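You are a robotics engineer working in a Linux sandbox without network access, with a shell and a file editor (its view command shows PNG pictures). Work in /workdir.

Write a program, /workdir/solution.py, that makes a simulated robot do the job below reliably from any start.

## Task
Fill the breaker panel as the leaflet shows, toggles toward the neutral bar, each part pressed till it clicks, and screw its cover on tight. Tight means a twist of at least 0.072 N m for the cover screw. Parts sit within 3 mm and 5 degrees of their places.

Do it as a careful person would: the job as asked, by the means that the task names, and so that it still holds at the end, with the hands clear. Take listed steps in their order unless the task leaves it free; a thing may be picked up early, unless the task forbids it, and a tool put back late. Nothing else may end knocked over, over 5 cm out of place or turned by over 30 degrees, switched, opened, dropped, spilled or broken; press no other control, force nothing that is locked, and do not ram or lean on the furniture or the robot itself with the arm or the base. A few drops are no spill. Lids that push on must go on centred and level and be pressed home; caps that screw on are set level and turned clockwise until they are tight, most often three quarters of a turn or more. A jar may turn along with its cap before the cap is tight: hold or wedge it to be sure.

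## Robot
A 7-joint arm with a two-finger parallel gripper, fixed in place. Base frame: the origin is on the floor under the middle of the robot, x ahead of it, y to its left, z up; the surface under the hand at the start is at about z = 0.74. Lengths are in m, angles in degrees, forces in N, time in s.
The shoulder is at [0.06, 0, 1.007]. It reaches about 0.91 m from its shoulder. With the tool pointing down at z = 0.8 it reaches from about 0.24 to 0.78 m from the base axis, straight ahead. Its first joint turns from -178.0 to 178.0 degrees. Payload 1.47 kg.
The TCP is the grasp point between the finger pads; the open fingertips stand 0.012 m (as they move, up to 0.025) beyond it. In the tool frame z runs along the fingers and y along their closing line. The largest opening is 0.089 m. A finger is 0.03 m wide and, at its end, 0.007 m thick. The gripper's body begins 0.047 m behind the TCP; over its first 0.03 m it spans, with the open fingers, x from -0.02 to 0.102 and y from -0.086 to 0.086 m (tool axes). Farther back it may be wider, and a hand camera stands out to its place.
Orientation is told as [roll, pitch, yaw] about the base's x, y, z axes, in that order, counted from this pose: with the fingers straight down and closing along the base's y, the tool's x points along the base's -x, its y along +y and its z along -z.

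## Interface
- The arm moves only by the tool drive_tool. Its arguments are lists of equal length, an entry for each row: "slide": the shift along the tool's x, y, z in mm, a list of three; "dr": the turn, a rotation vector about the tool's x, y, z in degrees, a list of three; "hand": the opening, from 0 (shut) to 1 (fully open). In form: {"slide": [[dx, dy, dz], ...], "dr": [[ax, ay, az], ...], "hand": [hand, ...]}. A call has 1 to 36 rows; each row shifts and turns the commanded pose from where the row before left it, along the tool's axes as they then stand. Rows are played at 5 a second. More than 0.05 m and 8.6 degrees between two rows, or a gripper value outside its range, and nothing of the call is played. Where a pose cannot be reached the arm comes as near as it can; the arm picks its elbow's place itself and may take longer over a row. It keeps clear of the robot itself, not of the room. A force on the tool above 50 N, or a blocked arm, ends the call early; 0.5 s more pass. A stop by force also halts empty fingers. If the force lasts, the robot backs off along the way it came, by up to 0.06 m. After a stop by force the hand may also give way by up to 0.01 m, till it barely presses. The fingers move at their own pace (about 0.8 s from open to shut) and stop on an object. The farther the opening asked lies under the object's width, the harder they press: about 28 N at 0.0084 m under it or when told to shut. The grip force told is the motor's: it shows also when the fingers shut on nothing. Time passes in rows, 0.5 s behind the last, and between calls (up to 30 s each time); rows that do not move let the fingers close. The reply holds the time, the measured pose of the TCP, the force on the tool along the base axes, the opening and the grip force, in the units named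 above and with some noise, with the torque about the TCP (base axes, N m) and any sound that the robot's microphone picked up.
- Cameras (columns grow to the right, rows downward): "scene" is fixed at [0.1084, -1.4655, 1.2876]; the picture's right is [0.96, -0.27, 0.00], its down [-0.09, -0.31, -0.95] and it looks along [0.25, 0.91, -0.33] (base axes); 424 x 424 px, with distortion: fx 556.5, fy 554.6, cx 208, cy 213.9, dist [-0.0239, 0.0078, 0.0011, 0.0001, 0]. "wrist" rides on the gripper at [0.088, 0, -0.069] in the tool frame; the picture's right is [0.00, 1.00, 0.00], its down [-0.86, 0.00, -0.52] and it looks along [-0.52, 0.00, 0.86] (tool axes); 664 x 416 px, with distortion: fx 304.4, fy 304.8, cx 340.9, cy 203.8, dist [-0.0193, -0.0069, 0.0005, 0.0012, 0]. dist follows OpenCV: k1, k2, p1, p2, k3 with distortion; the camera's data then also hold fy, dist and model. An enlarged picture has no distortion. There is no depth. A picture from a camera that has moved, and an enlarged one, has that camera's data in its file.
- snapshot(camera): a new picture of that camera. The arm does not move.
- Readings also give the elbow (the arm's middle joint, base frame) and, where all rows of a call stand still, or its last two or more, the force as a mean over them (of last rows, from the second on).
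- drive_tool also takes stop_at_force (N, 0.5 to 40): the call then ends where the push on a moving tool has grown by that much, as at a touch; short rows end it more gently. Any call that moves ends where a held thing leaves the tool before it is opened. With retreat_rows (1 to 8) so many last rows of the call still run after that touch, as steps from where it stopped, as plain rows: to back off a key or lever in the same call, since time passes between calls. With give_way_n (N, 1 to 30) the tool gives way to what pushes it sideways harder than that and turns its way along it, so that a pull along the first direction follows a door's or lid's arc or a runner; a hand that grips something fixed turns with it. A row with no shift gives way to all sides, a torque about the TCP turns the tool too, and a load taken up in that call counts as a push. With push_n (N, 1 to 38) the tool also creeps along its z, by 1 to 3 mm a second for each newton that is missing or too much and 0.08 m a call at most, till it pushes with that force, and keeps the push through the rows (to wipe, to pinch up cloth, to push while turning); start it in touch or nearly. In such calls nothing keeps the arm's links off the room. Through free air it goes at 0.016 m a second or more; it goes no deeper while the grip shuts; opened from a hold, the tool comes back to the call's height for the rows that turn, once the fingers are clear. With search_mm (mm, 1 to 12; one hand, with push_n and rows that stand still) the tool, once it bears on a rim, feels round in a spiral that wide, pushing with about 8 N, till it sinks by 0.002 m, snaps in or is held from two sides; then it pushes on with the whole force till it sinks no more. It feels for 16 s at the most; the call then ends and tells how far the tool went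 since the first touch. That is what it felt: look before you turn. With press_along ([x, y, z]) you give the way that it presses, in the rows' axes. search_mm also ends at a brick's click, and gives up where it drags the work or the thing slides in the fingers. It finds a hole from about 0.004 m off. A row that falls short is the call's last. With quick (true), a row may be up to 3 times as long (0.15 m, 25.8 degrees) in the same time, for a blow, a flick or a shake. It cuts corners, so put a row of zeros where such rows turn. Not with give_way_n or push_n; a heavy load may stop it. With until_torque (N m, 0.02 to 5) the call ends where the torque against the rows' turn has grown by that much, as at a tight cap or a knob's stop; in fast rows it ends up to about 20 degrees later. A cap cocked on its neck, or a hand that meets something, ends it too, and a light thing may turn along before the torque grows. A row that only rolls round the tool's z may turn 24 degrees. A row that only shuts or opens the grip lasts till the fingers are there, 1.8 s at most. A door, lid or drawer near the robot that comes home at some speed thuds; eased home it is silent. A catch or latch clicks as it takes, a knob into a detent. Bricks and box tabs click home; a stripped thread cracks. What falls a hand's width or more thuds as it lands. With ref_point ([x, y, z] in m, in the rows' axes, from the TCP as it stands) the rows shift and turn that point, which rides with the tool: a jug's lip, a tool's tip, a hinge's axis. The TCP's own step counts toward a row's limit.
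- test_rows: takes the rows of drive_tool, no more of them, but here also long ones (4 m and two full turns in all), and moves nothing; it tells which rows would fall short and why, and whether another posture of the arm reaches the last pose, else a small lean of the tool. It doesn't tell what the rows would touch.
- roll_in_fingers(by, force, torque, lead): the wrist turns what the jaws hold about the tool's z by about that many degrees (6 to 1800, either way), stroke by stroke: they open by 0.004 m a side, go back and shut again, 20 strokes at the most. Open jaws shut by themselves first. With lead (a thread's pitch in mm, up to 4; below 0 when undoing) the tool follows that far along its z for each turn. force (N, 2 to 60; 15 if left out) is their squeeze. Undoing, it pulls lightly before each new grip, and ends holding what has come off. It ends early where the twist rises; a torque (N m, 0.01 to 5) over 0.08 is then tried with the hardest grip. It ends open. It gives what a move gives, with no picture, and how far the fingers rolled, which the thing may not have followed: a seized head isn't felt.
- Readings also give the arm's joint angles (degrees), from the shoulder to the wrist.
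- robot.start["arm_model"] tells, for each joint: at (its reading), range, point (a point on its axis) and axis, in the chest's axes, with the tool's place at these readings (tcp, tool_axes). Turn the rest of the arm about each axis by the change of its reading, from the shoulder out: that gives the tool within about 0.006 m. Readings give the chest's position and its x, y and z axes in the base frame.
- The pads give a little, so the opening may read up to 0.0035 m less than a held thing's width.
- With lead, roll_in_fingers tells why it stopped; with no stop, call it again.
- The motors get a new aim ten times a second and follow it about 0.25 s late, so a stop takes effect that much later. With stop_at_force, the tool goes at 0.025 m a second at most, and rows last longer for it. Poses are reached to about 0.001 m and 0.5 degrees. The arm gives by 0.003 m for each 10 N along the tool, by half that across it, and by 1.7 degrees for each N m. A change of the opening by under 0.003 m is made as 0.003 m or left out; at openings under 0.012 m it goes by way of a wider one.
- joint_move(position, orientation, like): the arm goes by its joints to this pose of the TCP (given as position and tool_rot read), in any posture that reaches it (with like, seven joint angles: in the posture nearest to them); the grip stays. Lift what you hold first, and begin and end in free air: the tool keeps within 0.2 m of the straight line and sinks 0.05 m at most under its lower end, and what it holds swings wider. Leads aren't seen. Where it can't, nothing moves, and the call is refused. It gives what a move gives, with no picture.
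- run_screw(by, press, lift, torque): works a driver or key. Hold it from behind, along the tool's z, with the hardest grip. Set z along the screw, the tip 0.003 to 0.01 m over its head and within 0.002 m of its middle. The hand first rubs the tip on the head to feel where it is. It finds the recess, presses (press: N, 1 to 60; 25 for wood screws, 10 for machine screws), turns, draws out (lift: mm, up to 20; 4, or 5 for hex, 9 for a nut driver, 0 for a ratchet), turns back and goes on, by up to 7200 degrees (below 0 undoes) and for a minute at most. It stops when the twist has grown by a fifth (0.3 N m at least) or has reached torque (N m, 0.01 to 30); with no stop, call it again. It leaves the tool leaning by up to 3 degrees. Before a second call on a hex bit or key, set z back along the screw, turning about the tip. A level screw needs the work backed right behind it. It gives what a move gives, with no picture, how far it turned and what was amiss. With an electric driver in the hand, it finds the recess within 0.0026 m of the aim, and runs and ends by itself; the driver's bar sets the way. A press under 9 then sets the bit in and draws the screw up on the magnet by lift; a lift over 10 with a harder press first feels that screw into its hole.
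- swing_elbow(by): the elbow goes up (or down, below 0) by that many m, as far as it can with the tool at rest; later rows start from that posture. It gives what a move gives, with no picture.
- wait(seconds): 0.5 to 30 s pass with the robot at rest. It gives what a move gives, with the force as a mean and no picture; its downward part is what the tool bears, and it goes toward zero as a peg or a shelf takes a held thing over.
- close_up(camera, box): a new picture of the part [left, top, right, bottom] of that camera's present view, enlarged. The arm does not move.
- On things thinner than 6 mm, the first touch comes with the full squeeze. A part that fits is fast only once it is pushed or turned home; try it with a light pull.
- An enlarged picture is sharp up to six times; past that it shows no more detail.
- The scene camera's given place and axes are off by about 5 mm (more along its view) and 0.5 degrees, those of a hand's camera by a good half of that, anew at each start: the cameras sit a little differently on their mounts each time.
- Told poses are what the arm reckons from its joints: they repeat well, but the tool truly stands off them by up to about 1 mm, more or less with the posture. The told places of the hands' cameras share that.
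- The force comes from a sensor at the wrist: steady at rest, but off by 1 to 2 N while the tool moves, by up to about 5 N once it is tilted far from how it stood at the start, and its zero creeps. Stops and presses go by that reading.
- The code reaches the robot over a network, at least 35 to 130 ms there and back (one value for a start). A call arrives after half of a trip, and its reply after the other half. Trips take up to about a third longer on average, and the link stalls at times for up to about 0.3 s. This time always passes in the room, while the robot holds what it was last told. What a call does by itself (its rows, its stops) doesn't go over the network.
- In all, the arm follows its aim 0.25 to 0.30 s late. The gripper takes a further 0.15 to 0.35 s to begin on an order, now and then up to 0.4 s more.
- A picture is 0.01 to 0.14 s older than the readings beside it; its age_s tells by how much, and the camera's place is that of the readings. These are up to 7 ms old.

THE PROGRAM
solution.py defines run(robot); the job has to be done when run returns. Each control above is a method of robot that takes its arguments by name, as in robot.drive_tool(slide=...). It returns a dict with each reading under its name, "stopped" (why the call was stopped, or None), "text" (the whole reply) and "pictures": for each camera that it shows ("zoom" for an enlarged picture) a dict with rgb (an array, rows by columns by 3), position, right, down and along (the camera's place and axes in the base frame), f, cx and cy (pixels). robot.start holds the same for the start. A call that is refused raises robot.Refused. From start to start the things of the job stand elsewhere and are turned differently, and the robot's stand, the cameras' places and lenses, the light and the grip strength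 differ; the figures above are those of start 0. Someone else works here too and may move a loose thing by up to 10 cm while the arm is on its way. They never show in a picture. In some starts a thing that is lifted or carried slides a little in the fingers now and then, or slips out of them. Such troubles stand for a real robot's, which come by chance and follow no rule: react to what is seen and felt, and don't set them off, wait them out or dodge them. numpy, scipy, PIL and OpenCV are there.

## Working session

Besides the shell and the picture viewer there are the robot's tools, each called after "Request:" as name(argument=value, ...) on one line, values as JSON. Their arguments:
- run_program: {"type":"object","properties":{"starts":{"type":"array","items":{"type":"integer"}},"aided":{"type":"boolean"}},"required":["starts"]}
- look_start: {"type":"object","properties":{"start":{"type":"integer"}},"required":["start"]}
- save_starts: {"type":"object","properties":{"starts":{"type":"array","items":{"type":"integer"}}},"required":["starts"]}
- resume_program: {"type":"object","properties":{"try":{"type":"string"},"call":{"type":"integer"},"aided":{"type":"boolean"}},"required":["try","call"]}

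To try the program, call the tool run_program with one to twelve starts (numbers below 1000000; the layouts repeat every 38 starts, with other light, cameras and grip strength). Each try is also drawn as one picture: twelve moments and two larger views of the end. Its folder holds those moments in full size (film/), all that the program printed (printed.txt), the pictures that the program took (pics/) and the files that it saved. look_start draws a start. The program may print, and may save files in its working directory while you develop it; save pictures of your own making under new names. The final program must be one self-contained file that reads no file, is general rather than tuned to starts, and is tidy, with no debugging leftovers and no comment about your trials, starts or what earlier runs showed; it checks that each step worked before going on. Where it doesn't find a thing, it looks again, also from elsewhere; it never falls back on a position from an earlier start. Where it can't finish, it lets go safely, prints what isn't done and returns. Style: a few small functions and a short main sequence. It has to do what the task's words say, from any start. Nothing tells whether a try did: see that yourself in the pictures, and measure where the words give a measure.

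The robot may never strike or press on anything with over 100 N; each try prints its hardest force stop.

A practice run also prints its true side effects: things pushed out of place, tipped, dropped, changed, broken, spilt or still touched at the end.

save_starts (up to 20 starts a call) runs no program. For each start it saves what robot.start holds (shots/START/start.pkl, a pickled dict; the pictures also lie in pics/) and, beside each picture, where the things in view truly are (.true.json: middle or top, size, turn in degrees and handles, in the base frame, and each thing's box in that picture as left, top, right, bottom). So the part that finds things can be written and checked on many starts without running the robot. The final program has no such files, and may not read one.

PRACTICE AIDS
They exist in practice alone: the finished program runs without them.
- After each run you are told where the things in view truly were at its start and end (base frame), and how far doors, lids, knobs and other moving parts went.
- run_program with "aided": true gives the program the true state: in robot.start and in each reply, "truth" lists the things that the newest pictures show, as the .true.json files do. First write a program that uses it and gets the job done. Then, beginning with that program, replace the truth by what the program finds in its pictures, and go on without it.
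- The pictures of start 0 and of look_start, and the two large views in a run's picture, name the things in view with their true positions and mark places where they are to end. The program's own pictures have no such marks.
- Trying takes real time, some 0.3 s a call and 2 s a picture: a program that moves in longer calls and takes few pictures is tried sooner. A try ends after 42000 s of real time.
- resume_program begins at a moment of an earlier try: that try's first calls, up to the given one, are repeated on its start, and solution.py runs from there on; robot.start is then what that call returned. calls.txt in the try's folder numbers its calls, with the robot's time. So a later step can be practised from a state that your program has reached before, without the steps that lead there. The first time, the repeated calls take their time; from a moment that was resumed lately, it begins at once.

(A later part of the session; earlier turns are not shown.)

```bash
cd /workdir && cat src/cc_stray.py src/d_arm.py
```

```text
# ---------------------------------------------------------------- things that fell

TWINS = {BREAKER: [np.eye(4), turn(z=180)], BAR: KINDS["bar"].rests}


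class Evidence:
    """For every other pixel of a view: how high the known things stand, and what speaks for a light or a dark part."""

    def __init__(self, view, earlier, colour, known):
        self.view, pixels = view, np.mgrid[:view.size[1]:2, :view.size[0]:2][::-1].transpose(1, 2, 0)
        self.ground = view.ground(pixels, TABLE)
        self.relief = np.full(pixels.shape[:2], TABLE)
        for thing in known:
            mask, back = view.cover([thing])[::2, ::2], inv(thing.pose)
            if mask.any():
                share = thing.shape.screen(at(back, self.ground[mask]), at(back, view.eye))
                self.relief[mask] = np.maximum(self.relief[mask], TABLE + share * (view.eye[2] - TABLE))
        was = np.median(view.smooth, axis=(0, 1))
        if earlier:
            was = earlier.sample(earlier.smooth, earlier.pixels(view.ground(pixels, TABLE + 15)))
        rise = np.log((view.smooth[::2, ::2] + 25) / (was + 25))
        tones = {name: tone[::2, ::2] for name, tone in view.tones.items()}
        pale = ramp(rise[..., 2], 0.12, 0.3) * (tones["white"] + tones["wood"]) * (was.min(-1) > 0)
        light = pale if colour == "white" else tones[colour]
        dark = tones["dark"] * ramp(np.abs(rise).max(2), 0.15, 0.4)
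        self.free = view.free[::2, ::2] & ~view.cover([t for t in known if t.shape is not PANEL], 1)[::2, ::2]
        self.signs = np.stack([light - 0.7 * (1 - light), 0.2 * dark - 0.7 * (1 - tones["dark"])])
        self.signs = np.minimum(self.signs, self.free) * view.free[::2, ::2]

    def guesses(self, count, near, reach, rng):
        """Places near a spot that lie on the rays through pixels of the light part."""
        ground, relief = (values[self.signs[0] > 0.5] for values in (self.ground, self.relief))
        if not len(ground):
            return ground
        some = rng.integers(len(ground), size=count)
        share = (relief[some] - TABLE + rng.uniform(0, 80, count)) / (self.view.eye[2] - TABLE)
        places = ground[some] + share[:, None] * (self.view.eye - ground[some])
        return places[np.linalg.norm((places - near)[:, :2], axis=1) < reach]

    def support(self, points, normals, dark):
        """How far the view speaks for each of many surfaces."""
        cells = (self.view.pixels(points) / 2 + 0.5).astype(int)
        inside = np.clip(cells, 0, np.array(self.relief.shape[::-1]) - 1)
        column, row = inside[..., 0], inside[..., 1]
        rays = self.view.eye - points
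        facing = np.maximum(np.einsum("tpk,tpk->tp", normals, rays), 0) / np.linalg.norm(rays, axis=2)
        shown = (cells == inside).all(2) & (points[..., 2] > self.relief[row, column] - 2)
        return (self.signs[dark, row, column] * facing * shown).mean(1)


def likeliest_poses(evidences, shape, middles, rng):
    """Tries many ways for a shape to lie round the middles and betters the best; gives poses and their support."""
    places, normals, dark = shape.skin

    def support(middles, turns):
        axes = turns.as_matrix().transpose(0, 2, 1)
        points = places @ axes + middles[:, None]
        return 4 * np.mean([e.support(points, normals @ axes, dark) for e in evidences], axis=0)

    turns = Rotation.random(len(middles), rng)
    if shape is COVER:
        turns = Rotation.from_euler("zxy", rng.uniform(-1, 1, (len(middles), 3)) * [180, 25, 25], degrees=True)
    scores = np.concatenate([support(middles[n:n + 900], turns[n:n + 900]) for n in range(0, len(middles), 900)])
    for count, spread in zip(np.geomspace(300, 4, 24).astype(int), np.geomspace(0.25, 0.025, 24)):
        best = np.argsort(-scores)[:count].repeat(900 // count)
        noise = rng.normal(0, spread, (len(best), 6)) * (np.arange(len(best)) % (900 // count) > 0)[:, None]
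        middles = middles[best] + 0.6 * shape.radius * noise[:, :3]
        turns = Rotation.from_rotvec(noise[:, 3:]) * turns[best]
        scores = support(middles, turns)
        fittest = scores.reshape(count, -1).argmax(1) + np.arange(count) * (900 // count)
        middles, turns, scores = middles[fittest], turns[fittest], scores[fittest]
    return [(shift(*middle) @ turn(*rotation) @ shift(*-shape.middle), score)
            for middle, rotation, score in zip(middles, turns.as_rotvec(degrees=True), scores)]


def fallen(views, earlier, kind, known, near, reach):
    """A thing of a kind within reach of a spot, however it lies, or None; earlier views show the place without it."""
    shape, colour, _ = KINDS[kind]
    rng, evidences = np.random.default_rng(0), [Evidence(v, old, colour, known) for v, old in zip(views, earlier)]
    best, most, spans = None, 1.35, np.array([6, 3, 1.5, 1]) * (1 + (shape is COVER))
    for wider in (1, 1, 1.7, 1.7):
        middles = np.vstack([e.guesses(6000 // len(views), near, wider * reach, rng) for e in evidences])
        for pose, support in likeliest_poses(evidences, shape, middles, rng) if len(middles) > 300 else []:
            for twin in TWINS.get(shape, UPRIGHT):
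                thing = Thing(kind, shape, pose @ twin, stray=True)
                quality = fit(thing, views, (5, 5, 5, 8, 8, 8), known, spans)
                if quality > 0.45 and support + 2 * quality > most and -6 < clearance(thing, known) < 5 + 50 * support:
                    best, most = thing, support + 2 * quality
        if most > 1.9:
            break
    return best


# ---------------------------------------------------------------- the arm

class Kinematics:
    """The arm's joints, from the model that the robot tells."""

    def __init__(self, start):
        model = start["arm_model"]
        chest = shift(*np.multiply(start["chest position"], 1000))
        chest[:3, :3] = np.transpose(start["chest axes"])
        self.zero = np.radians(model["at"])
        self.low, self.high = np.radians(model["range"]).T + [[0.06], [-0.06]]
        self.high[3] -= 0.14  # With the elbow folded right up, the arm is in its own way.
        self.points = at(chest, np.multiply(model["point"], 1000))
        self.axes = np.array([unit(chest[:3, :3] @ axis) for axis in model["axis"]])
        self.tool = chest @ frame(np.multiply(model["tcp"], 1000), *model["tool_axes"][1:])

    def forward(self, joints):
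        """The tool's pose, and a point and the direction of each joint's axis."""
        T, points, axes = np.eye(4), np.zeros((7, 3)), np.zeros((7, 3))
        for i, change in enumerate(joints - self.zero):
            points[i], axes[i] = at(T, self.points[i]), T[:3, :3] @ self.axes[i]
            T[:3, :3] = T[:3, :3] @ cv2.Rodrigues(self.axes[i] * change)[0]
            T[:3, 3] = points[i] - T[:3, :3] @ self.points[i]
        return T @ self.tool, points, axes

    def wrist(self, joints):
        return Thing("wrist", WRIST, shift(*self.forward(joints)[1][5]))

    def follow(self, goal, joints, relax=0):
        """The joint angles near the given ones that reach the goal, or None."""
        rest = joints
        for step in range(relax + 20):
            T, points, axes = self.forward(joints)
            error = np.r_[(goal - T)[:3, 3] / 250, cv2.Rodrigues(goal[:3, :3] @ T[:3, :3].T)[0].ravel()]
            if step >= relax and np.abs(error).max() < 1e-3:
                return joints
            J = np.vstack([cross(axes, T[:3, 3] - points).T / 250, axes.T])
            back = J.T @ inv(J @ J.T + (2e-4 + 0.02 * error @ error) * np.eye(6))
            change = back @ error + (step < relax) * 0.4 * (np.eye(7) - back @ J) @ (rest - joints)
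            joints = np.clip(joints + change / max(1, 2 * np.abs(change).max()), self.low, self.high)
        return None

    def span(self, pose):
        """The way from the shoulder to the wrist at a tool's pose."""
        return at(pose, [0, 0, -247]) - self.points[0]

    def is_cramped(self, pose):
        return np.linalg.norm(self.span(pose)) < 290

    def posture(self, goal):
        """Joint angles that reach the goal with the elbow up, or None."""
        wrist = self.span(goal)
        if np.linalg.norm(wrist) > 720:
            return None
        swing = np.arctan2(wrist[1], wrist[0])
        side = np.array([-np.sin(swing), np.cos(swing), 0])
        roll = np.arctan2(-goal[:3, 0] @ side, -goal[:3, 1] @ side)
        for last in (roll, -roll) if abs(roll) > 2.2 else (roll,):
            joints = self.follow(goal, np.array([swing, 0, 0, 1.7, 0, 1.6, np.clip(last, -2.8, 2.8)]), relax=6)
            if joints is not None:
                return joints
        return None

    def beyond(self, place):
        """How far a place on the table lies beyond the easy reach of an upright tool."""
        return max(0.0, np.linalg.norm((place - self.points[0])[:2]) - 680)

    def eased(self, pose, share):
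        """A tool's pose shifted by a share of its way up to an easy distance from the shoulder."""
        outward = pose[:3, 3] - self.points[0]
        return shift(*share * (450 * unit(outward * [1, 1, 0]) + 100 * UP - outward)) @ pose

    def ways_up(self, joints):
        """Ever longer series of postures that take the hand up and away from where a posture has it."""
        raised = [self.follow(self.eased(self.forward(joints)[0], share), joints) for share in (0.2, 0.5)]
        raised = [posture for posture in raised if posture is not None]
        tucked = np.array([joints[0], -0.3, 0, 1.5, 0, 1.8, joints[6]])
        return [[]] + [[posture] for posture in raised] + [raised[-1:] + [tucked]]


def rows_through(start, poses):
    """The rows of drive_tool that lead through the poses, and the pose where they end."""
    rows = {"slide": [], "dr": []}
    for goal in poses:
        step = inv(start) @ goal
        rows["slide"].append(step[:3, 3].round(1).tolist())
        rows["dr"].append(rotvec(step).round(1).tolist())
        start = start @ shift(*rows["slide"][-1]) @ turn(*rows["dr"][-1])
    return rows, start


class Arm:
    """The robot's moves; aim is the commanded pose, pose the measured one, load a held thing in the tool frame."""

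    def __init__(self, robot):
        self.robot, self.kinematics, self.load, self.clicks = robot, Kinematics(robot.start), None, 0
        self.read(robot.start)
        self.aim, self.opening = self.pose, self.width

    def listen(self, reply):
        """Counts the parts that are latched: one snaps as it takes, and pops as it comes loose."""
        sounds = "".join(line for line in reply["text"].splitlines() if line.startswith("heard"))
        self.clicks += sounds.count("snap") - sounds.count("pop")
        return reply

    def read(self, reply):
        self.pose = shift(*np.multiply(reply["position"], 1000))
        self.pose[:3, :3] = Rotation.from_euler("xyz", reply["tool_rot"], degrees=True).as_matrix() @ DOWN[:3, :3]
        self.width, self.joints = 1000 * reply["grip_width"], np.radians(reply["joint angles"])
        self.force = np.array(reply.get("mean force", reply["force"]))
        self.stopped, self.text = reply["stopped"], self.listen(reply)["text"]
        if self.load and (self.width < 3 or "left the tool" in self.text):
            lost, self.load, self.aim = self.load, None, self.pose
            raise Trouble(f"the {lost.kind} part has slipped out")

    def drive(self, poses, **options):
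        """Goes through the poses, a row for each; tells why it ended early, if it did."""
        for first in range(0, len(poses), 36):
            rows, self.aim = rows_through(self.aim, poses[first:first + 36])
            hand = [min(1.0, self.opening / 89)] * len(rows["dr"])
            self.read(self.robot.drive_tool(**rows, hand=hand, **options))
            if self.stopped or "out of reach" in self.text:
                self.aim = self.pose
                return self.stopped or "out of reach"
        return None

    def move(self, goal, step=30.0, **options):
        return self.drive(between(self.aim, goal, step), **options)

    def reaches(self, poses):
        """Whether the robot finds that it gets through the poses."""
        rows, _ = rows_through(self.aim, poses[::-(len(poses) // 36 + 1)][::-1])
        return "every row is in reach" in self.robot.test_rows(**rows, hand=[0] * len(rows["dr"]))["text"]

    def grip(self, opening):
        self.opening = opening
        self.drive([self.aim] * 2)

    def jump(self, joints, splits=3):
        """Goes to a posture by the joints, in parts if the robot refuses the whole; tells whether it got there."""
        goal = self.kinematics.forward(joints)[0]
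        angles = Rotation.from_matrix((goal @ DOWN)[:3, :3]).as_euler("xyz", degrees=True)
        try:
            self.read(self.robot.joint_move(position=(goal[:3, 3] / 1000).tolist(), orientation=angles.tolist(),
                                            like=np.degrees(joints).tolist()))
        except self.robot.Refused:
            return splits > 0 and self.jump((self.joints + joints) / 2, splits - 1) and self.jump(joints, splits - 1)
        self.aim = goal
        return self.arrived(goal)

    def arrived(self, goal):
        there = not self.stopped and np.hypot(*gap(self.pose, goal)) < 6
        if not there:
            self.aim = self.pose
        if self.stopped:
            raise Trouble(f"the arm was stopped: {self.stopped}")
        return there

    def movers(self, pose):
        return [hand_at(pose, self.width)] + ([self.load.moved(pose)] if self.load else [])

    def lowest(self, pose):
        return min(mover.lowest for mover in self.movers(pose))

    def room(self, joints, obstacles):
        """All the gaps that the hand, its load and the wrist keep in a posture."""
        movers = self.movers(self.kinematics.forward(joints)[0]) + [self.kinematics.wrist(joints)]
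        return np.array([gaps(mover, obstacles) for mover in movers])

    def passes(self, pose, obstacles):
        return all(clearance(mover, obstacles, 12) >= 12 for mover in self.movers(pose))

    def copes(self, joints, poses, obstacles=()):
        """Whether the arm gets through the poses from a posture, with its wrist clear."""
        for pose in poses:
            joints = self.kinematics.follow(pose, joints)
            if joints is None or clearance(self.kinematics.wrist(joints), obstacles) < 10:
                return False
        return True

    def way_is_clear(self, stops, obstacles):
        """Whether each gap stays wide on the way through some postures, or as wide as it is at an end."""
        margins = np.minimum(15, np.minimum(self.room(stops[0], obstacles), self.room(stops[-1], obstacles)) - 2)
        for first, last in zip(stops, stops[1:]):
            count = 2 + int(np.abs(last - first) @ [20, 20, 10, 15, 8, 8, 4])
            if any((self.room(joints, obstacles) < margins).any() for joints in np.linspace(first, last, count)[1:]):
                return False
        return True

    def swing(self, joints, obstacles):
        """Goes to a posture by the joints, on the lowest way that is clear; tells whether it got there."""
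        ways = itertools.product(*[enumerate(self.kinematics.ways_up(end)) for end in (self.joints, joints)])
        for (_, up), (_, down) in sorted(ways, key=lambda way: way[0][0] + way[1][0]):
            stops = up + down[::-1] + [joints]
            if self.way_is_clear([self.joints] + stops, obstacles) and all(self.jump(stop) for stop in stops):
                return True
        return False

    def raised(self, pose, level):
        """The tool's pose straight over a pose, with all that it moves that far over the table at least."""
        return shift(z=max(0, TABLE + level - self.lowest(pose))) @ pose

    def level_ways(self, start, goal, level):
        """Ways from over a pose to over the goal; they turn first, on the way or last, tilted or upright."""
        short = (heading(goal[:3, 1]) - heading(start[:3, 1]) + 180) % 360 - 180
        first, last = self.raised(start, level), self.raised(goal, level)
        way = last[:3, 3] - first[:3, 3]
        for spin, (before, after) in itertools.product((short, short - np.copysign(360, short)),
                                                       ((0, 1), (0, 0), (1, 0))):
            begin, end = shift(*before * way) @ first, shift(*-after * way) @ last
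            for turning in ((begin, end), (upright(begin), upright(end))):
                stops = [first, begin, *turning, end, last]
                yield [first] + [pose for a, b, angle in zip(stops, stops[1:], (0, 0, spin, 0, 0))
                                 if angle or max(gap(a, b)) > 0.1 for pose in between(a, b, 30, angle)]

    def could_glide(self, start, goal):
        """Whether the arm, once it is at a pose, has a low way from there to the goal."""
        joints = self.kinematics.posture(start)
        return any(self.copes(joints, way + [goal]) for way in self.level_ways(start, goal, 55))

    def over(self, way, obstacles):
        """A level way, raised wherever it has to pass over something."""
        rises = [next((z for z in (0, 15, 30, 45, 60, 80, 100, 150) if self.passes(shift(z=z) @ pose, obstacles)), 260)
                 for pose in way]
        stops = [shift(z=z) @ pose for z, pose in zip(ndimage.maximum_filter1d(rises, 3), way)]
        return [pose for first, last in zip(stops[:1] + stops, stops) for pose in between(first, last, 36)]

    def glide(self, goals, obstacles):
        """Goes by rows to over the first of the goals, on a low way from which it gets to all; tells whether it did."""
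        for level in (40, 100, 300):
            ways = [self.over(way, obstacles) for way in self.level_ways(self.aim, goals[0], level)
                    if self.copes(self.joints, way + goals)]
            for way in sorted(ways, key=lambda way: sum(self.lowest(pose) - TABLE - 30 for pose in way)):
                if (all(self.passes(pose, obstacles) for pose in way)
                        and self.copes(self.joints, way + goals, obstacles) and self.reaches(way + goals)):
                    self.drive(between(self.aim, way[0], 15) + way)
                    return self.arrived(way[-1]) and self.copes(self.joints, goals, obstacles)
        return False

    def travel(self, joints, obstacles):
        """Takes the tool to where a posture has it."""
        if self.swing(joints, obstacles):
            return
        goal = self.kinematics.forward(joints)[0]
        if self.glide([goal], obstacles):
            self.move(goal)
            return
        if not self.glide([upright(self.raised(self.aim, 150))], obstacles):
            self.move(upright(self.kinematics.eased(self.aim, 0.6)), 10, stop_at_force=10)
        if not self.swing(joints, obstacles):
            raise Trouble("no clear way for the arm")
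```

```bash
cd /workdir && cat src/e_bench.py src/g_job.py
```

```text
# ---------------------------------------------------------------- looking

STAND = Thing("stand", Shape([cuboid((-200, 150), 130, (700, 750)), cuboid((-30, 150), 90, (750, 1060))]), np.eye(4))


class Bench:
    """The arm, its camera, and all that is known to be on the table."""

    def __init__(self, robot):
        self.robot, self.arm, self.fix, self.rng = robot, Arm(robot), np.eye(4), np.random.default_rng(0)
        self.lens = robot.start["pictures"]["wrist"]
        self.mounts = [inv(self.arm.pose) @ told_pose(self.lens)]
        self.panel, self.before, self.table, self.fixed, self.loose = None, None, None, [STAND], []
        self.wanted, self.surveys, self.ways_back, self.setbacks = ["cover", *LEAFLET_ORDER, "bar"], 0, None, 0

    @property
    def mount(self):
        """The camera's told pose in the tool frame."""
        return np.mean(self.mounts, axis=0)

    @property
    def fitted(self):
        return [thing for thing in self.fixed if thing.shape in (BAR, BREAKER, BLANK)]

    def obstacles(self, but=None):
        return [thing for thing in self.fixed + self.loose if thing is not but]

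    @contextlib.contextmanager
    def without(self, thing):
        loose, self.loose = self.loose, [other for other in self.loose if other is not thing]
        try:
            yield
        finally:
            self.loose = loose

    def hover(self, pose, away):
        """Goes to the place away from a pose, in a posture from which the arm gets to the pose."""
        kinematics = self.arm.kinematics
        joints = kinematics.posture(pose)
        joints = None if joints is None else kinematics.follow(away(pose), joints)
        if joints is None:
            raise Trouble("the place is out of reach")
        self.arm.travel(joints, self.obstacles())

    def picture(self, target=None, half=None):
        """A picture of all that lies within half of the target, or of the whole view."""
        size = np.array(self.lens["rgb"].shape[1::-1])
        low, high = np.zeros(2), size
        if target is not None:
            seen = at(inv(self.arm.pose @ self.mount @ self.fix), target)
            middle = self.lens["f"] * seen[:2] / seen[2] + [self.lens["cx"], self.lens["cy"]]
            span = size * np.clip(self.lens["f"] * half / seen[2] / size[1], 0.08, 0.5)
            low = np.clip(middle - span, 0, size - 2 * span)
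            high = low + 2 * span
        box = np.r_[low, high].round().astype(int).tolist()
        picture = self.arm.listen(self.robot.close_up(camera="wrist", box=box))["pictures"]["zoom"]
        self.mounts.append(inv(self.arm.pose) @ told_pose(picture))
        return View(picture, self.fix, hand_at(told_pose(picture) @ inv(self.mount), self.arm.width))

    def viewpoints(self, target, distance, bearing, lean):
        """Tool poses that see the target in the free part of the picture, the best first.

        The camera sits on the side of the hand that bearing gives and looks down, leaning by lean toward the hand.
        """
        outward = turn(z=heading(target - self.arm.kinematics.points[0]))
        sight = self.mount @ turn(x=13) @ shift(z=distance)
        options = itertools.product((0, 12, -12, 24, 36, 48), (0, 20, -20, 45, -45, 90, -90, 180))
        for tilt, spin in sorted(options, key=lambda option: 2 * abs(option[0]) + abs(option[1])):
            axes = outward @ turn(y=-tilt) @ inv(outward) @ turn(z=bearing + spin) @ turn(y=lean)
            yield shift(*target) @ axes @ frame([0, 0, 0], [-1, 0, 0], -UP) @ inv(sight)

    def look(self, target, half, distance, bearing=None, lean=0, aside=(0, 0, 0), past=()):
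        """Takes the camera over the target, or that far aside of it, for a picture of it past some things."""
        bearing, mount = heading(self.arm.pose[:3, 0]) if bearing is None else bearing, self.mount
        poses = [pose for k in (1, 1.2, 1.5) for pose in self.viewpoints(target + aside, k * distance, bearing, lean)]
        for pose in sorted(poses, key=lambda pose: hidden(target[None], (pose @ mount)[:3, 3], past)[0]):
            joints = self.arm.kinematics.posture(pose)
            if joints is not None and joints[1] > -0.75 and self.arm.room(joints, self.obstacles()).min() > 25:
                self.arm.travel(joints, self.obstacles())
                return self.picture(target, half)
        raise Trouble("no place to look from")

    def look_twice(self, target, half, distance, lean=20):
        """Two pictures of the target from different sides."""
        outward = heading(target - self.arm.kinematics.points[0])
        side = np.copysign(50, np.cross(turn(z=outward)[:3, 0], self.arm.pose[:3, 0])[2])
        return [self.look(target, half, distance, outward + angle, lean) for angle in (side, -side)]

    def look_round(self, target, half, distance):
        """Three pictures of the target from all round, a little otherwise each time."""
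        outward = heading(target - self.arm.kinematics.points[0]) + self.rng.uniform(-15, 15)
        return [self.look(target, half, distance, outward + angle, lean, past=[self.panel])
                for angle, lean in ((75, 22), (0, -15), (-75, 22))]


def panel_views(bench):
    """Pictures of the panel from all round, always from the same places."""
    pose = bench.panel.pose
    bench.arm.grip(89)
    return [bench.look(at(pose, [0, 0, 20]), 125, distance, heading(pose[:3, 0]) + side, lean, aside * pose[:3, 1])
            for side, distance, lean, aside in ((90, 230, 28, 0), (0, 250, 0, 110), (0, 250, 0, -110),
                                                (0, 250, -22, 0), (-90, 330, -12, 0), (-90, 230, 28, 0))]


def find_panel(bench):
    """Finds the panel, and learns the camera's true place from several views of it."""
    bench.arm.grip(89)
    whole = bench.picture()
    pose = panel_in(whole)
    for bearing in (0, -45, 45):
        if pose is None:
            pose = panel_in(bench.look(at(turn(z=bearing), [520, 0, TABLE]), 400, 480, bearing))
    if pose is not None:
        pose = panel_in(bench.look(pose[:3, 3], 200, 400, heading(pose[:3, 0])))
    if pose is None:
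        raise Trouble("the panel is not in sight")
    panel = bench.panel = Thing("panel", PANEL, pose)
    behind = Thing("leaflet", Shape([cuboid((200, 500), 330, (0, 280))]), pose)
    bench.fixed = [STAND, panel, behind]
    bench.before = panel_views(bench)
    if calibrate(panel, bench.before, whole) > 1.6:
        raise Trouble("the views of the panel do not agree")
    views = (bench.look(at(pose, [200, y, 30]), 190, 400, heading(pose[:3, 0]), -20) for y in (20, 130, -130))
    bench.fixed[2] = next(filter(None, (leaflet_in(view, panel) for view in views)), behind)


def inspect(bench, old):
    """Looks closely at a loose thing, if there is one; gives it as it lies now, or None."""
    if old is None:
        return None
    others, reach = bench.obstacles(old), old.shape.radius + 60
    if old.shape is SCREW:
        views = (bench.look_round if old.stray or bench.setbacks else bench.look_twice)(old.middle, 45, 170)
        known = [other for other in others if other.kind not in ("screw", "clutter")]
        return screw_near(views, old, bench.panel, known)
    if old.shape is BAR and abs(old.pose[2, 1]) > 0.99:
        return standing_bar(bench.look_round(old.middle, reach, 110 + 1.3 * reach), others, bench.table)
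    view = bench.look(old.middle, reach, 110 + 1.3 * reach)
    thing = spot([view], old.kind, others, bench.table, near=old.middle)
    if thing and old.shape is BAR:
        thing = rolled_by_studs(view, thing, others)
    if thing and is_reversed([view], thing, others):
        thing.pose = thing.pose @ turn(z=180)
    if thing and not bench.setbacks and edge_quality([view], thing, others) > 0.6:
        return thing
    views = bench.look_round(old.middle, reach, 110 + 1.3 * reach)
    quality = fit(thing, views, ON_TABLE, others, (2, 1)) if thing else 0
    if thing and is_reversed(views, thing, others):
        thing.pose = thing.pose @ turn(z=180)
    stray = quality < 0.75 and fallen(views, [None] * 3, old.kind, others, old.middle, reach / 2)
    if stray and edge_quality(views, stray, others) > quality + 0.1:
        return stray
    return thing if quality > 0.5 else None


def find_strays(bench, views, kinds):
    """Looks for missing parts in and on the panel, and wherever the views show something like them."""
    close, middle = panel_views(bench), at(bench.panel.pose, PANEL.middle)
    if "cover" not in bench.wanted:
        bench.loose += screws_on(close, bench.before, bench.panel, LID, bench.fixed)
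    for kind in kinds:
        thing = fallen(close, bench.before, kind, bench.obstacles(), middle, 100 + KINDS[kind].shape.radius)
        if kind == "bar" and not thing:
            thing = inspect(bench, standing_bar(views, bench.obstacles(), bench.table))
        thing = thing or inspect(bench, spot(views, kind, bench.obstacles(), bench.table, least=0.7))
        bench.loose += filter(None, [thing])


def screws_by_clutter(bench, views):
    """The screws on the table, even those that lie so near other things that they pass for a part of them."""
    known, loose = bench.obstacles(), bench.loose
    bench.loose = loose + list(clutter_in(views, bench.panel, known, bench.table))
    screws = [inspect(bench, speck) for speck in screws_in(views, bench.panel, known, bench.table)]
    bench.loose = loose
    return filter(None, screws)


def survey(bench):
    """Looks over the whole table, each time from other places, and notes what lies where."""
    pose, (far, aside) = bench.panel.pose, ((140, 0), (170, 50), (110, -50))[bench.surveys % 3]
    bench.surveys += 1
    bench.arm.grip(0)
    views = [bench.look(at(pose, [x, y + aside, 10]), 150, 420, heading(pose[:3, 0]))
             for x, y in ((-120, 350), (far, 350), (far, -30), (-120, -30), (-120, -410), (far, -410))]
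    bench.table, bench.loose, missing = bench.table or table_in(views, bench.panel), [], []
    for kind in bench.wanted:
        thing = spot(views, kind, bench.obstacles(), bench.table, least=1.7 + 0.15 * min(bench.setbacks, 2))
        (bench.loose if thing else missing).append(thing or kind)
    if missing or not bench.wanted:
        find_strays(bench, views, missing)
    if not bench.wanted and bench.setbacks > 3:
        bench.loose += screws_by_clutter(bench, views)
    bench.loose += clutter_in(views, bench.panel, bench.obstacles(), bench.table)
    bench.loose += screws_in(views, bench.panel, bench.obstacles(), bench.table)


# ---------------------------------------------------------------- the job

ATTEMPTS, TIGHT = 14, 0.072


def line_up(bench, place, marks=PANEL):
    """The tool's pose that puts the load at a place in the panel, as one picture of it and the marks shows."""
    arm, seen = bench.arm, Thing("panel", marks, bench.panel.pose)
    view = check_load(bench)
    if view is None:
        raise Trouble(f"the {arm.load.kind} part has shifted in the fingers")
    held = arm.load.moved(view.hand.pose)
    if is_reversed([view], held) or (held.shape is BAR and ripple(view, held) < 0.06):
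        raise Trouble(f"the {held.kind} part is held the wrong way round")
    others = [thing for thing in bench.fixed if marks is PANEL or thing.shape is COVER] + [held]
    if refit(seen, [view], (2.1, 2.1, 0, 0, 0, 0.1), others, seen.pose) < 0.6:
        seen.pose = bench.panel.pose
    return seen.pose @ place @ inv(arm.load.pose)


def press(arm, seat, clicks):
    """Presses down toward a seat step by step, yielding sideways; tells whether the load clicked.

    A neighbour that is nudged loose snaps back too, so the click counts only if all are there, or at full depth.
    """
    arm.drive([shift(z=10) @ seat] * 2 + [shift(z=6) @ seat])
    for _ in range(14):
        stopped = arm.move(shift(*0.3 * arm.force[:2] * (arm.force[2] > 3), -4) @ arm.aim)
        if "snap" in arm.text and (arm.clicks >= clicks or arm.pose[2, 3] < seat[2, 3] + 1.1):
            arm.move(arm.pose)
            return True
        if stopped or (arm.force[2] > 10 and arm.pose[2, 3] > seat[2, 3] + 3.5):
            break
    return False


def press_home(bench, place, aside=0):
    """Lowers the load, that far aside at first, and presses it into its place till it clicks."""
    arm, kind = bench.arm, bench.arm.load.kind
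    beside = shift(0, aside, 14) @ place
    carry(bench, bench.panel.pose @ beside)
    if arm.move(line_up(bench, beside), 5, stop_at_force=5):
        raise Trouble(f"something is in the way of the {kind} part")
    for x, y in ((0, 0), (0.9, -0.5), (-0.9, -0.5), (0, -1.3), (0, 0.9), (1.5, 0), (-1.5, 0), (0, 0)):
        seat = line_up(bench, shift(x, y) @ place)
        if press(arm, seat, len(bench.fitted) + 1):
            bench.wanted.remove(kind)
            release(bench, bench.fixed).pose = bench.panel.pose @ place
            return
        arm.move(shift(z=14) @ seat, 10)
    raise Trouble(f"the {kind} part did not click")


def press_row(bench):
    """Presses on the shoulders of the row's parts, one after the other, as long as one of them is not latched."""
    arm, grip = bench.arm, pinches([0, 0, 44.9], [1, 0, 0], 46, [0], angles=[0], rolls=[180])[0]
    for part in bench.fitted[1:]:
        if arm.clicks < len(bench.fitted):
            pose = part.pose @ grip.pose
            arm.grip(grip.width)
            bench.hover(pose, backed_off)
            if arm.move(shift(z=6) @ pose, 5, stop_at_force=5):
                raise Trouble(f"something is in the way to the {part.kind} part")
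            arm.move(shift(z=-3) @ pose, 1, stop_at_force=5)
            arm.move(shift(z=-18) @ pose, 1, stop_at_force=38)
            arm.move(backed_off(pose), 10)


def clear_box(bench):
    """Takes any screw that lies in the box out onto the table."""
    for _ in range(4):
        bench.before = panel_views(bench)
        specks = screws_on(bench.before, [None] * 6, bench.panel, FLOOR + 0.5, [bench.panel])
        screw = next(filter(None, (inspect(bench, speck) for speck in specks)), None)
        if screw is None:
            if specks and bench.setbacks < ATTEMPTS - 4:
                raise Trouble("something glints in the box")
            return
        bench.loose.append(screw)
        grip, goal = next_move(bench, screw)
        take(bench, screw, grip)
        put(bench, goal)
    raise Trouble("the box does not get empty")


def fit_bar(bench):
    fetch(bench, "bar")
    press_home(bench, shift(TROUGH, 0, 28))


def fit_breaker(bench, kind, y):
    fetch(bench, kind)
    press_home(bench, shift(0, y, SOCKET), aside=-3)


def fit_cover(bench):
    """Lowers the cover over the breakers till it lies on the rim."""
    arm, place = bench.arm, shift(z=RIM)
    fetch(bench, "cover")
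    carry(bench, bench.panel.pose @ place)
    arm.move(shift(z=22) @ line_up(bench, place, ROW), 4, stop_at_force=5)
    for _ in range(5):
        seat = line_up(bench, place, ROW)
        arm.drive([shift(z=20) @ seat] * 2)
        arm.move(shift(z=-5) @ seat, 1.5, stop_at_force=8)
        if arm.pose[2, 3] < seat[2, 3] + 5:
            bench.wanted.remove("cover")
            release(bench, bench.fixed, play=6).pose = bench.panel.pose @ place
            return
        arm.move(shift(z=22) @ seat, 4)
    raise Trouble("the cover does not go over the breakers")


def sink(arm, seat):
    """Feels round for a hole with the load's tip; tells whether it went in."""
    rings = [ring(radius, 0, n=n) for radius, n in ((0, 1), (0.9, 6), (1.7, 12))]
    for offset in np.vstack(rings):
        arm.drive([shift(*offset + 11 * UP) @ seat] * 2)
        arm.move(shift(*offset - 2 * UP) @ seat, 1, stop_at_force=2.5)
        if seat[2, 3] + 1.5 < arm.pose[2, 3] < seat[2, 3] + 5:
            arm.move(shift(z=-3) @ arm.pose, 1, stop_at_force=4)
        if arm.pose[2, 3] < seat[2, 3] + 3.5:
            return True
        arm.move(shift(*offset + 11 * UP) @ seat)
    return False


def has_screw(bench, y):
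    """Whether a screw stands in the hole at y."""
    pose = bench.panel.pose @ shift(0, y, LID + 5.5)
    return all(shows_head(view, pose) for view in bench.look_twice(pose[:3, 3], 25, 150, 30))


def set_screw(bench, y):
    """Stands a screw in the hole at y."""
    arm = bench.arm
    if not bench.setbacks:
        bench.before = panel_views(bench)
    elif has_screw(bench, y):
        return
    fetch(bench, "screw")
    places = [shift(0, y, LID + 7) @ turn(z=angle - np.sign(y) * 90) for angle in (0, 20, -20, 40, -40)]
    place = next((place for place in places if has_access(
        bench, bench.panel.pose @ place, FITTING[SCREW][0], bench.obstacles(), 1)), places[0])
    carry(bench, bench.panel.pose @ place)
    arm.move(shift(z=15) @ line_up(bench, place, ROW), 5, stop_at_force=4)
    if not sink(arm, line_up(bench, place, ROW)):
        raise Trouble("the screw does not go into its hole")
    release(bench, [], play=6)
    if not has_screw(bench, y):
        raise Trouble("the screw does not stand in its hole")


def stroke(arm, centre, aside, swing, pace, **stop):
    """Turns a head clockwise by pace a row, held aside of the pads' middle; tells whether it soon stood the torque."""
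    def arc(first, last, step=8):
        angles = np.linspace(first, last, 2 + int(abs(last - first) / step))
        return [spun(centre, angle) @ shift(aside) for angle in angles]

    arm.drive(arc(0, swing))
    arm.grip(0)
    if abs(arm.width - 9) > 2:
        raise Trouble("the fingers missed the screw's head")
    first, stopped = arm.pose, arm.drive(arc(swing, -swing, pace), **stop)
    turned = gap(first, arm.pose)[1]
    held = "torque grew" in (stopped or "") and abs(arm.width - 9) < 2 and turned < 33
    arm.grip(15)
    arm.drive(arc(swing - turned, 0))
    return held


def straddle(bench, y):
    """Sets the fingertips on the cover round the screw at y; gives the pose that centres them, and x's outward sign."""
    arm, hole = bench.arm, bench.panel.pose @ shift(0, y, LID + tip_reach(9))
    side = np.sign(hole[:2, 1] @ hole[:2, 3])
    centre, outward = hole @ turn(z=90 * side) @ turn(x=180), side * np.sign(y)
    beside = centre @ shift(11 * outward)
    arm.grip(15)
    bench.hover(beside, backed_off)
    if arm.move(shift(z=4) @ beside, 4, stop_at_force=4):
        raise Trouble("something is in the way to the screw")
    arm.move(shift(z=-4) @ beside, 1, stop_at_force=2)
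    centre[2, 3] = arm.pose[2, 3]
    return centre, outward


def head_height(arm, centre, outward):
    """Feels with one fingertip how far the top of a straddled head stands over the cover."""
    over = centre @ shift(5 * outward, 11)
    arm.move(shift(z=14) @ arm.aim)
    arm.drive([shift(z=14) @ over] * 2)
    arm.move(shift(z=-2) @ over, 1, stop_at_force=2)
    return arm.pose[2, 3] - centre[2, 3]


def tighten(bench, y):
    """Runs the screw at y down in long strokes that pass beside the breakers, and tightens it in short, slow ones."""
    arm = bench.arm
    if not has_screw(bench, y):
        set_screw(bench, y)
    centre, outward = straddle(bench, y)
    for _ in range(45):
        if (all(stroke(arm, centre, 11 * outward, 49, 8, until_torque=TIGHT) for _ in range(2))
                and any(stroke(arm, centre, 3 * outward, 15, 2, until_torque=TIGHT) for _ in range(6))):
            break
    else:
        raise Trouble("the screw does not get tight")
    # The wrist springs back at a stop, so the last strokes have none: they turn on till the fingers slip.
    for _ in range(10):
        stroke(arm, centre, 3 * outward, 15, 1)
    height = head_height(arm, centre, outward)
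    arm.move(backed_off(arm.aim), 10)
    if not 2.5 < height < 5.3:
        raise Trouble("the screw's head does not lie on the cover")


def begin(bench):
    find_panel(bench)
    survey(bench)


def persist(bench, step, *arguments):
    """Does a step; after each trouble it gets the hand clear, looks at the table anew and tries again."""
    for attempt in range(ATTEMPTS):
        bench.setbacks = attempt
        try:
            if attempt and bench.table:
                recover(bench)
                survey(bench)
            step(bench, *arguments)
            return True
        except (Trouble, bench.robot.Refused) as trouble:
            print(f"Trouble: {trouble}.")
    return False


def withdraw(bench):
    """Sets down what is held and takes the hand up."""
    for _ in range(2):
        with contextlib.suppress(Trouble, bench.robot.Refused):
            recover(bench)
            bench.arm.move(bench.arm.raised(bench.arm.aim, 150), 10, stop_at_force=10)
            return


STEPS = [("looking round", begin), ("clearing the box", clear_box), ("the neutral bar", fit_bar),
         *[(f"part {n + 1} of the row", fit_breaker, LEAFLET_ORDER[n], y) for n, y in enumerate(SLOTS)],
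         ("pressing the row home", press_row), ("the cover", fit_cover),
         ("setting the left screw", set_screw, POST), ("setting the right screw", set_screw, -POST),
         ("tightening the left screw", tighten, POST), ("tightening the right screw", tighten, -POST)]


def run(robot):
    bench, left = Bench(robot), list(STEPS)
    while left and persist(bench, *left[0][1:]):
        left.pop(0)
    withdraw(bench)
    print("Not done: " + "; ".join(step[0] for step in left) if left else "The panel is filled and closed.")
```

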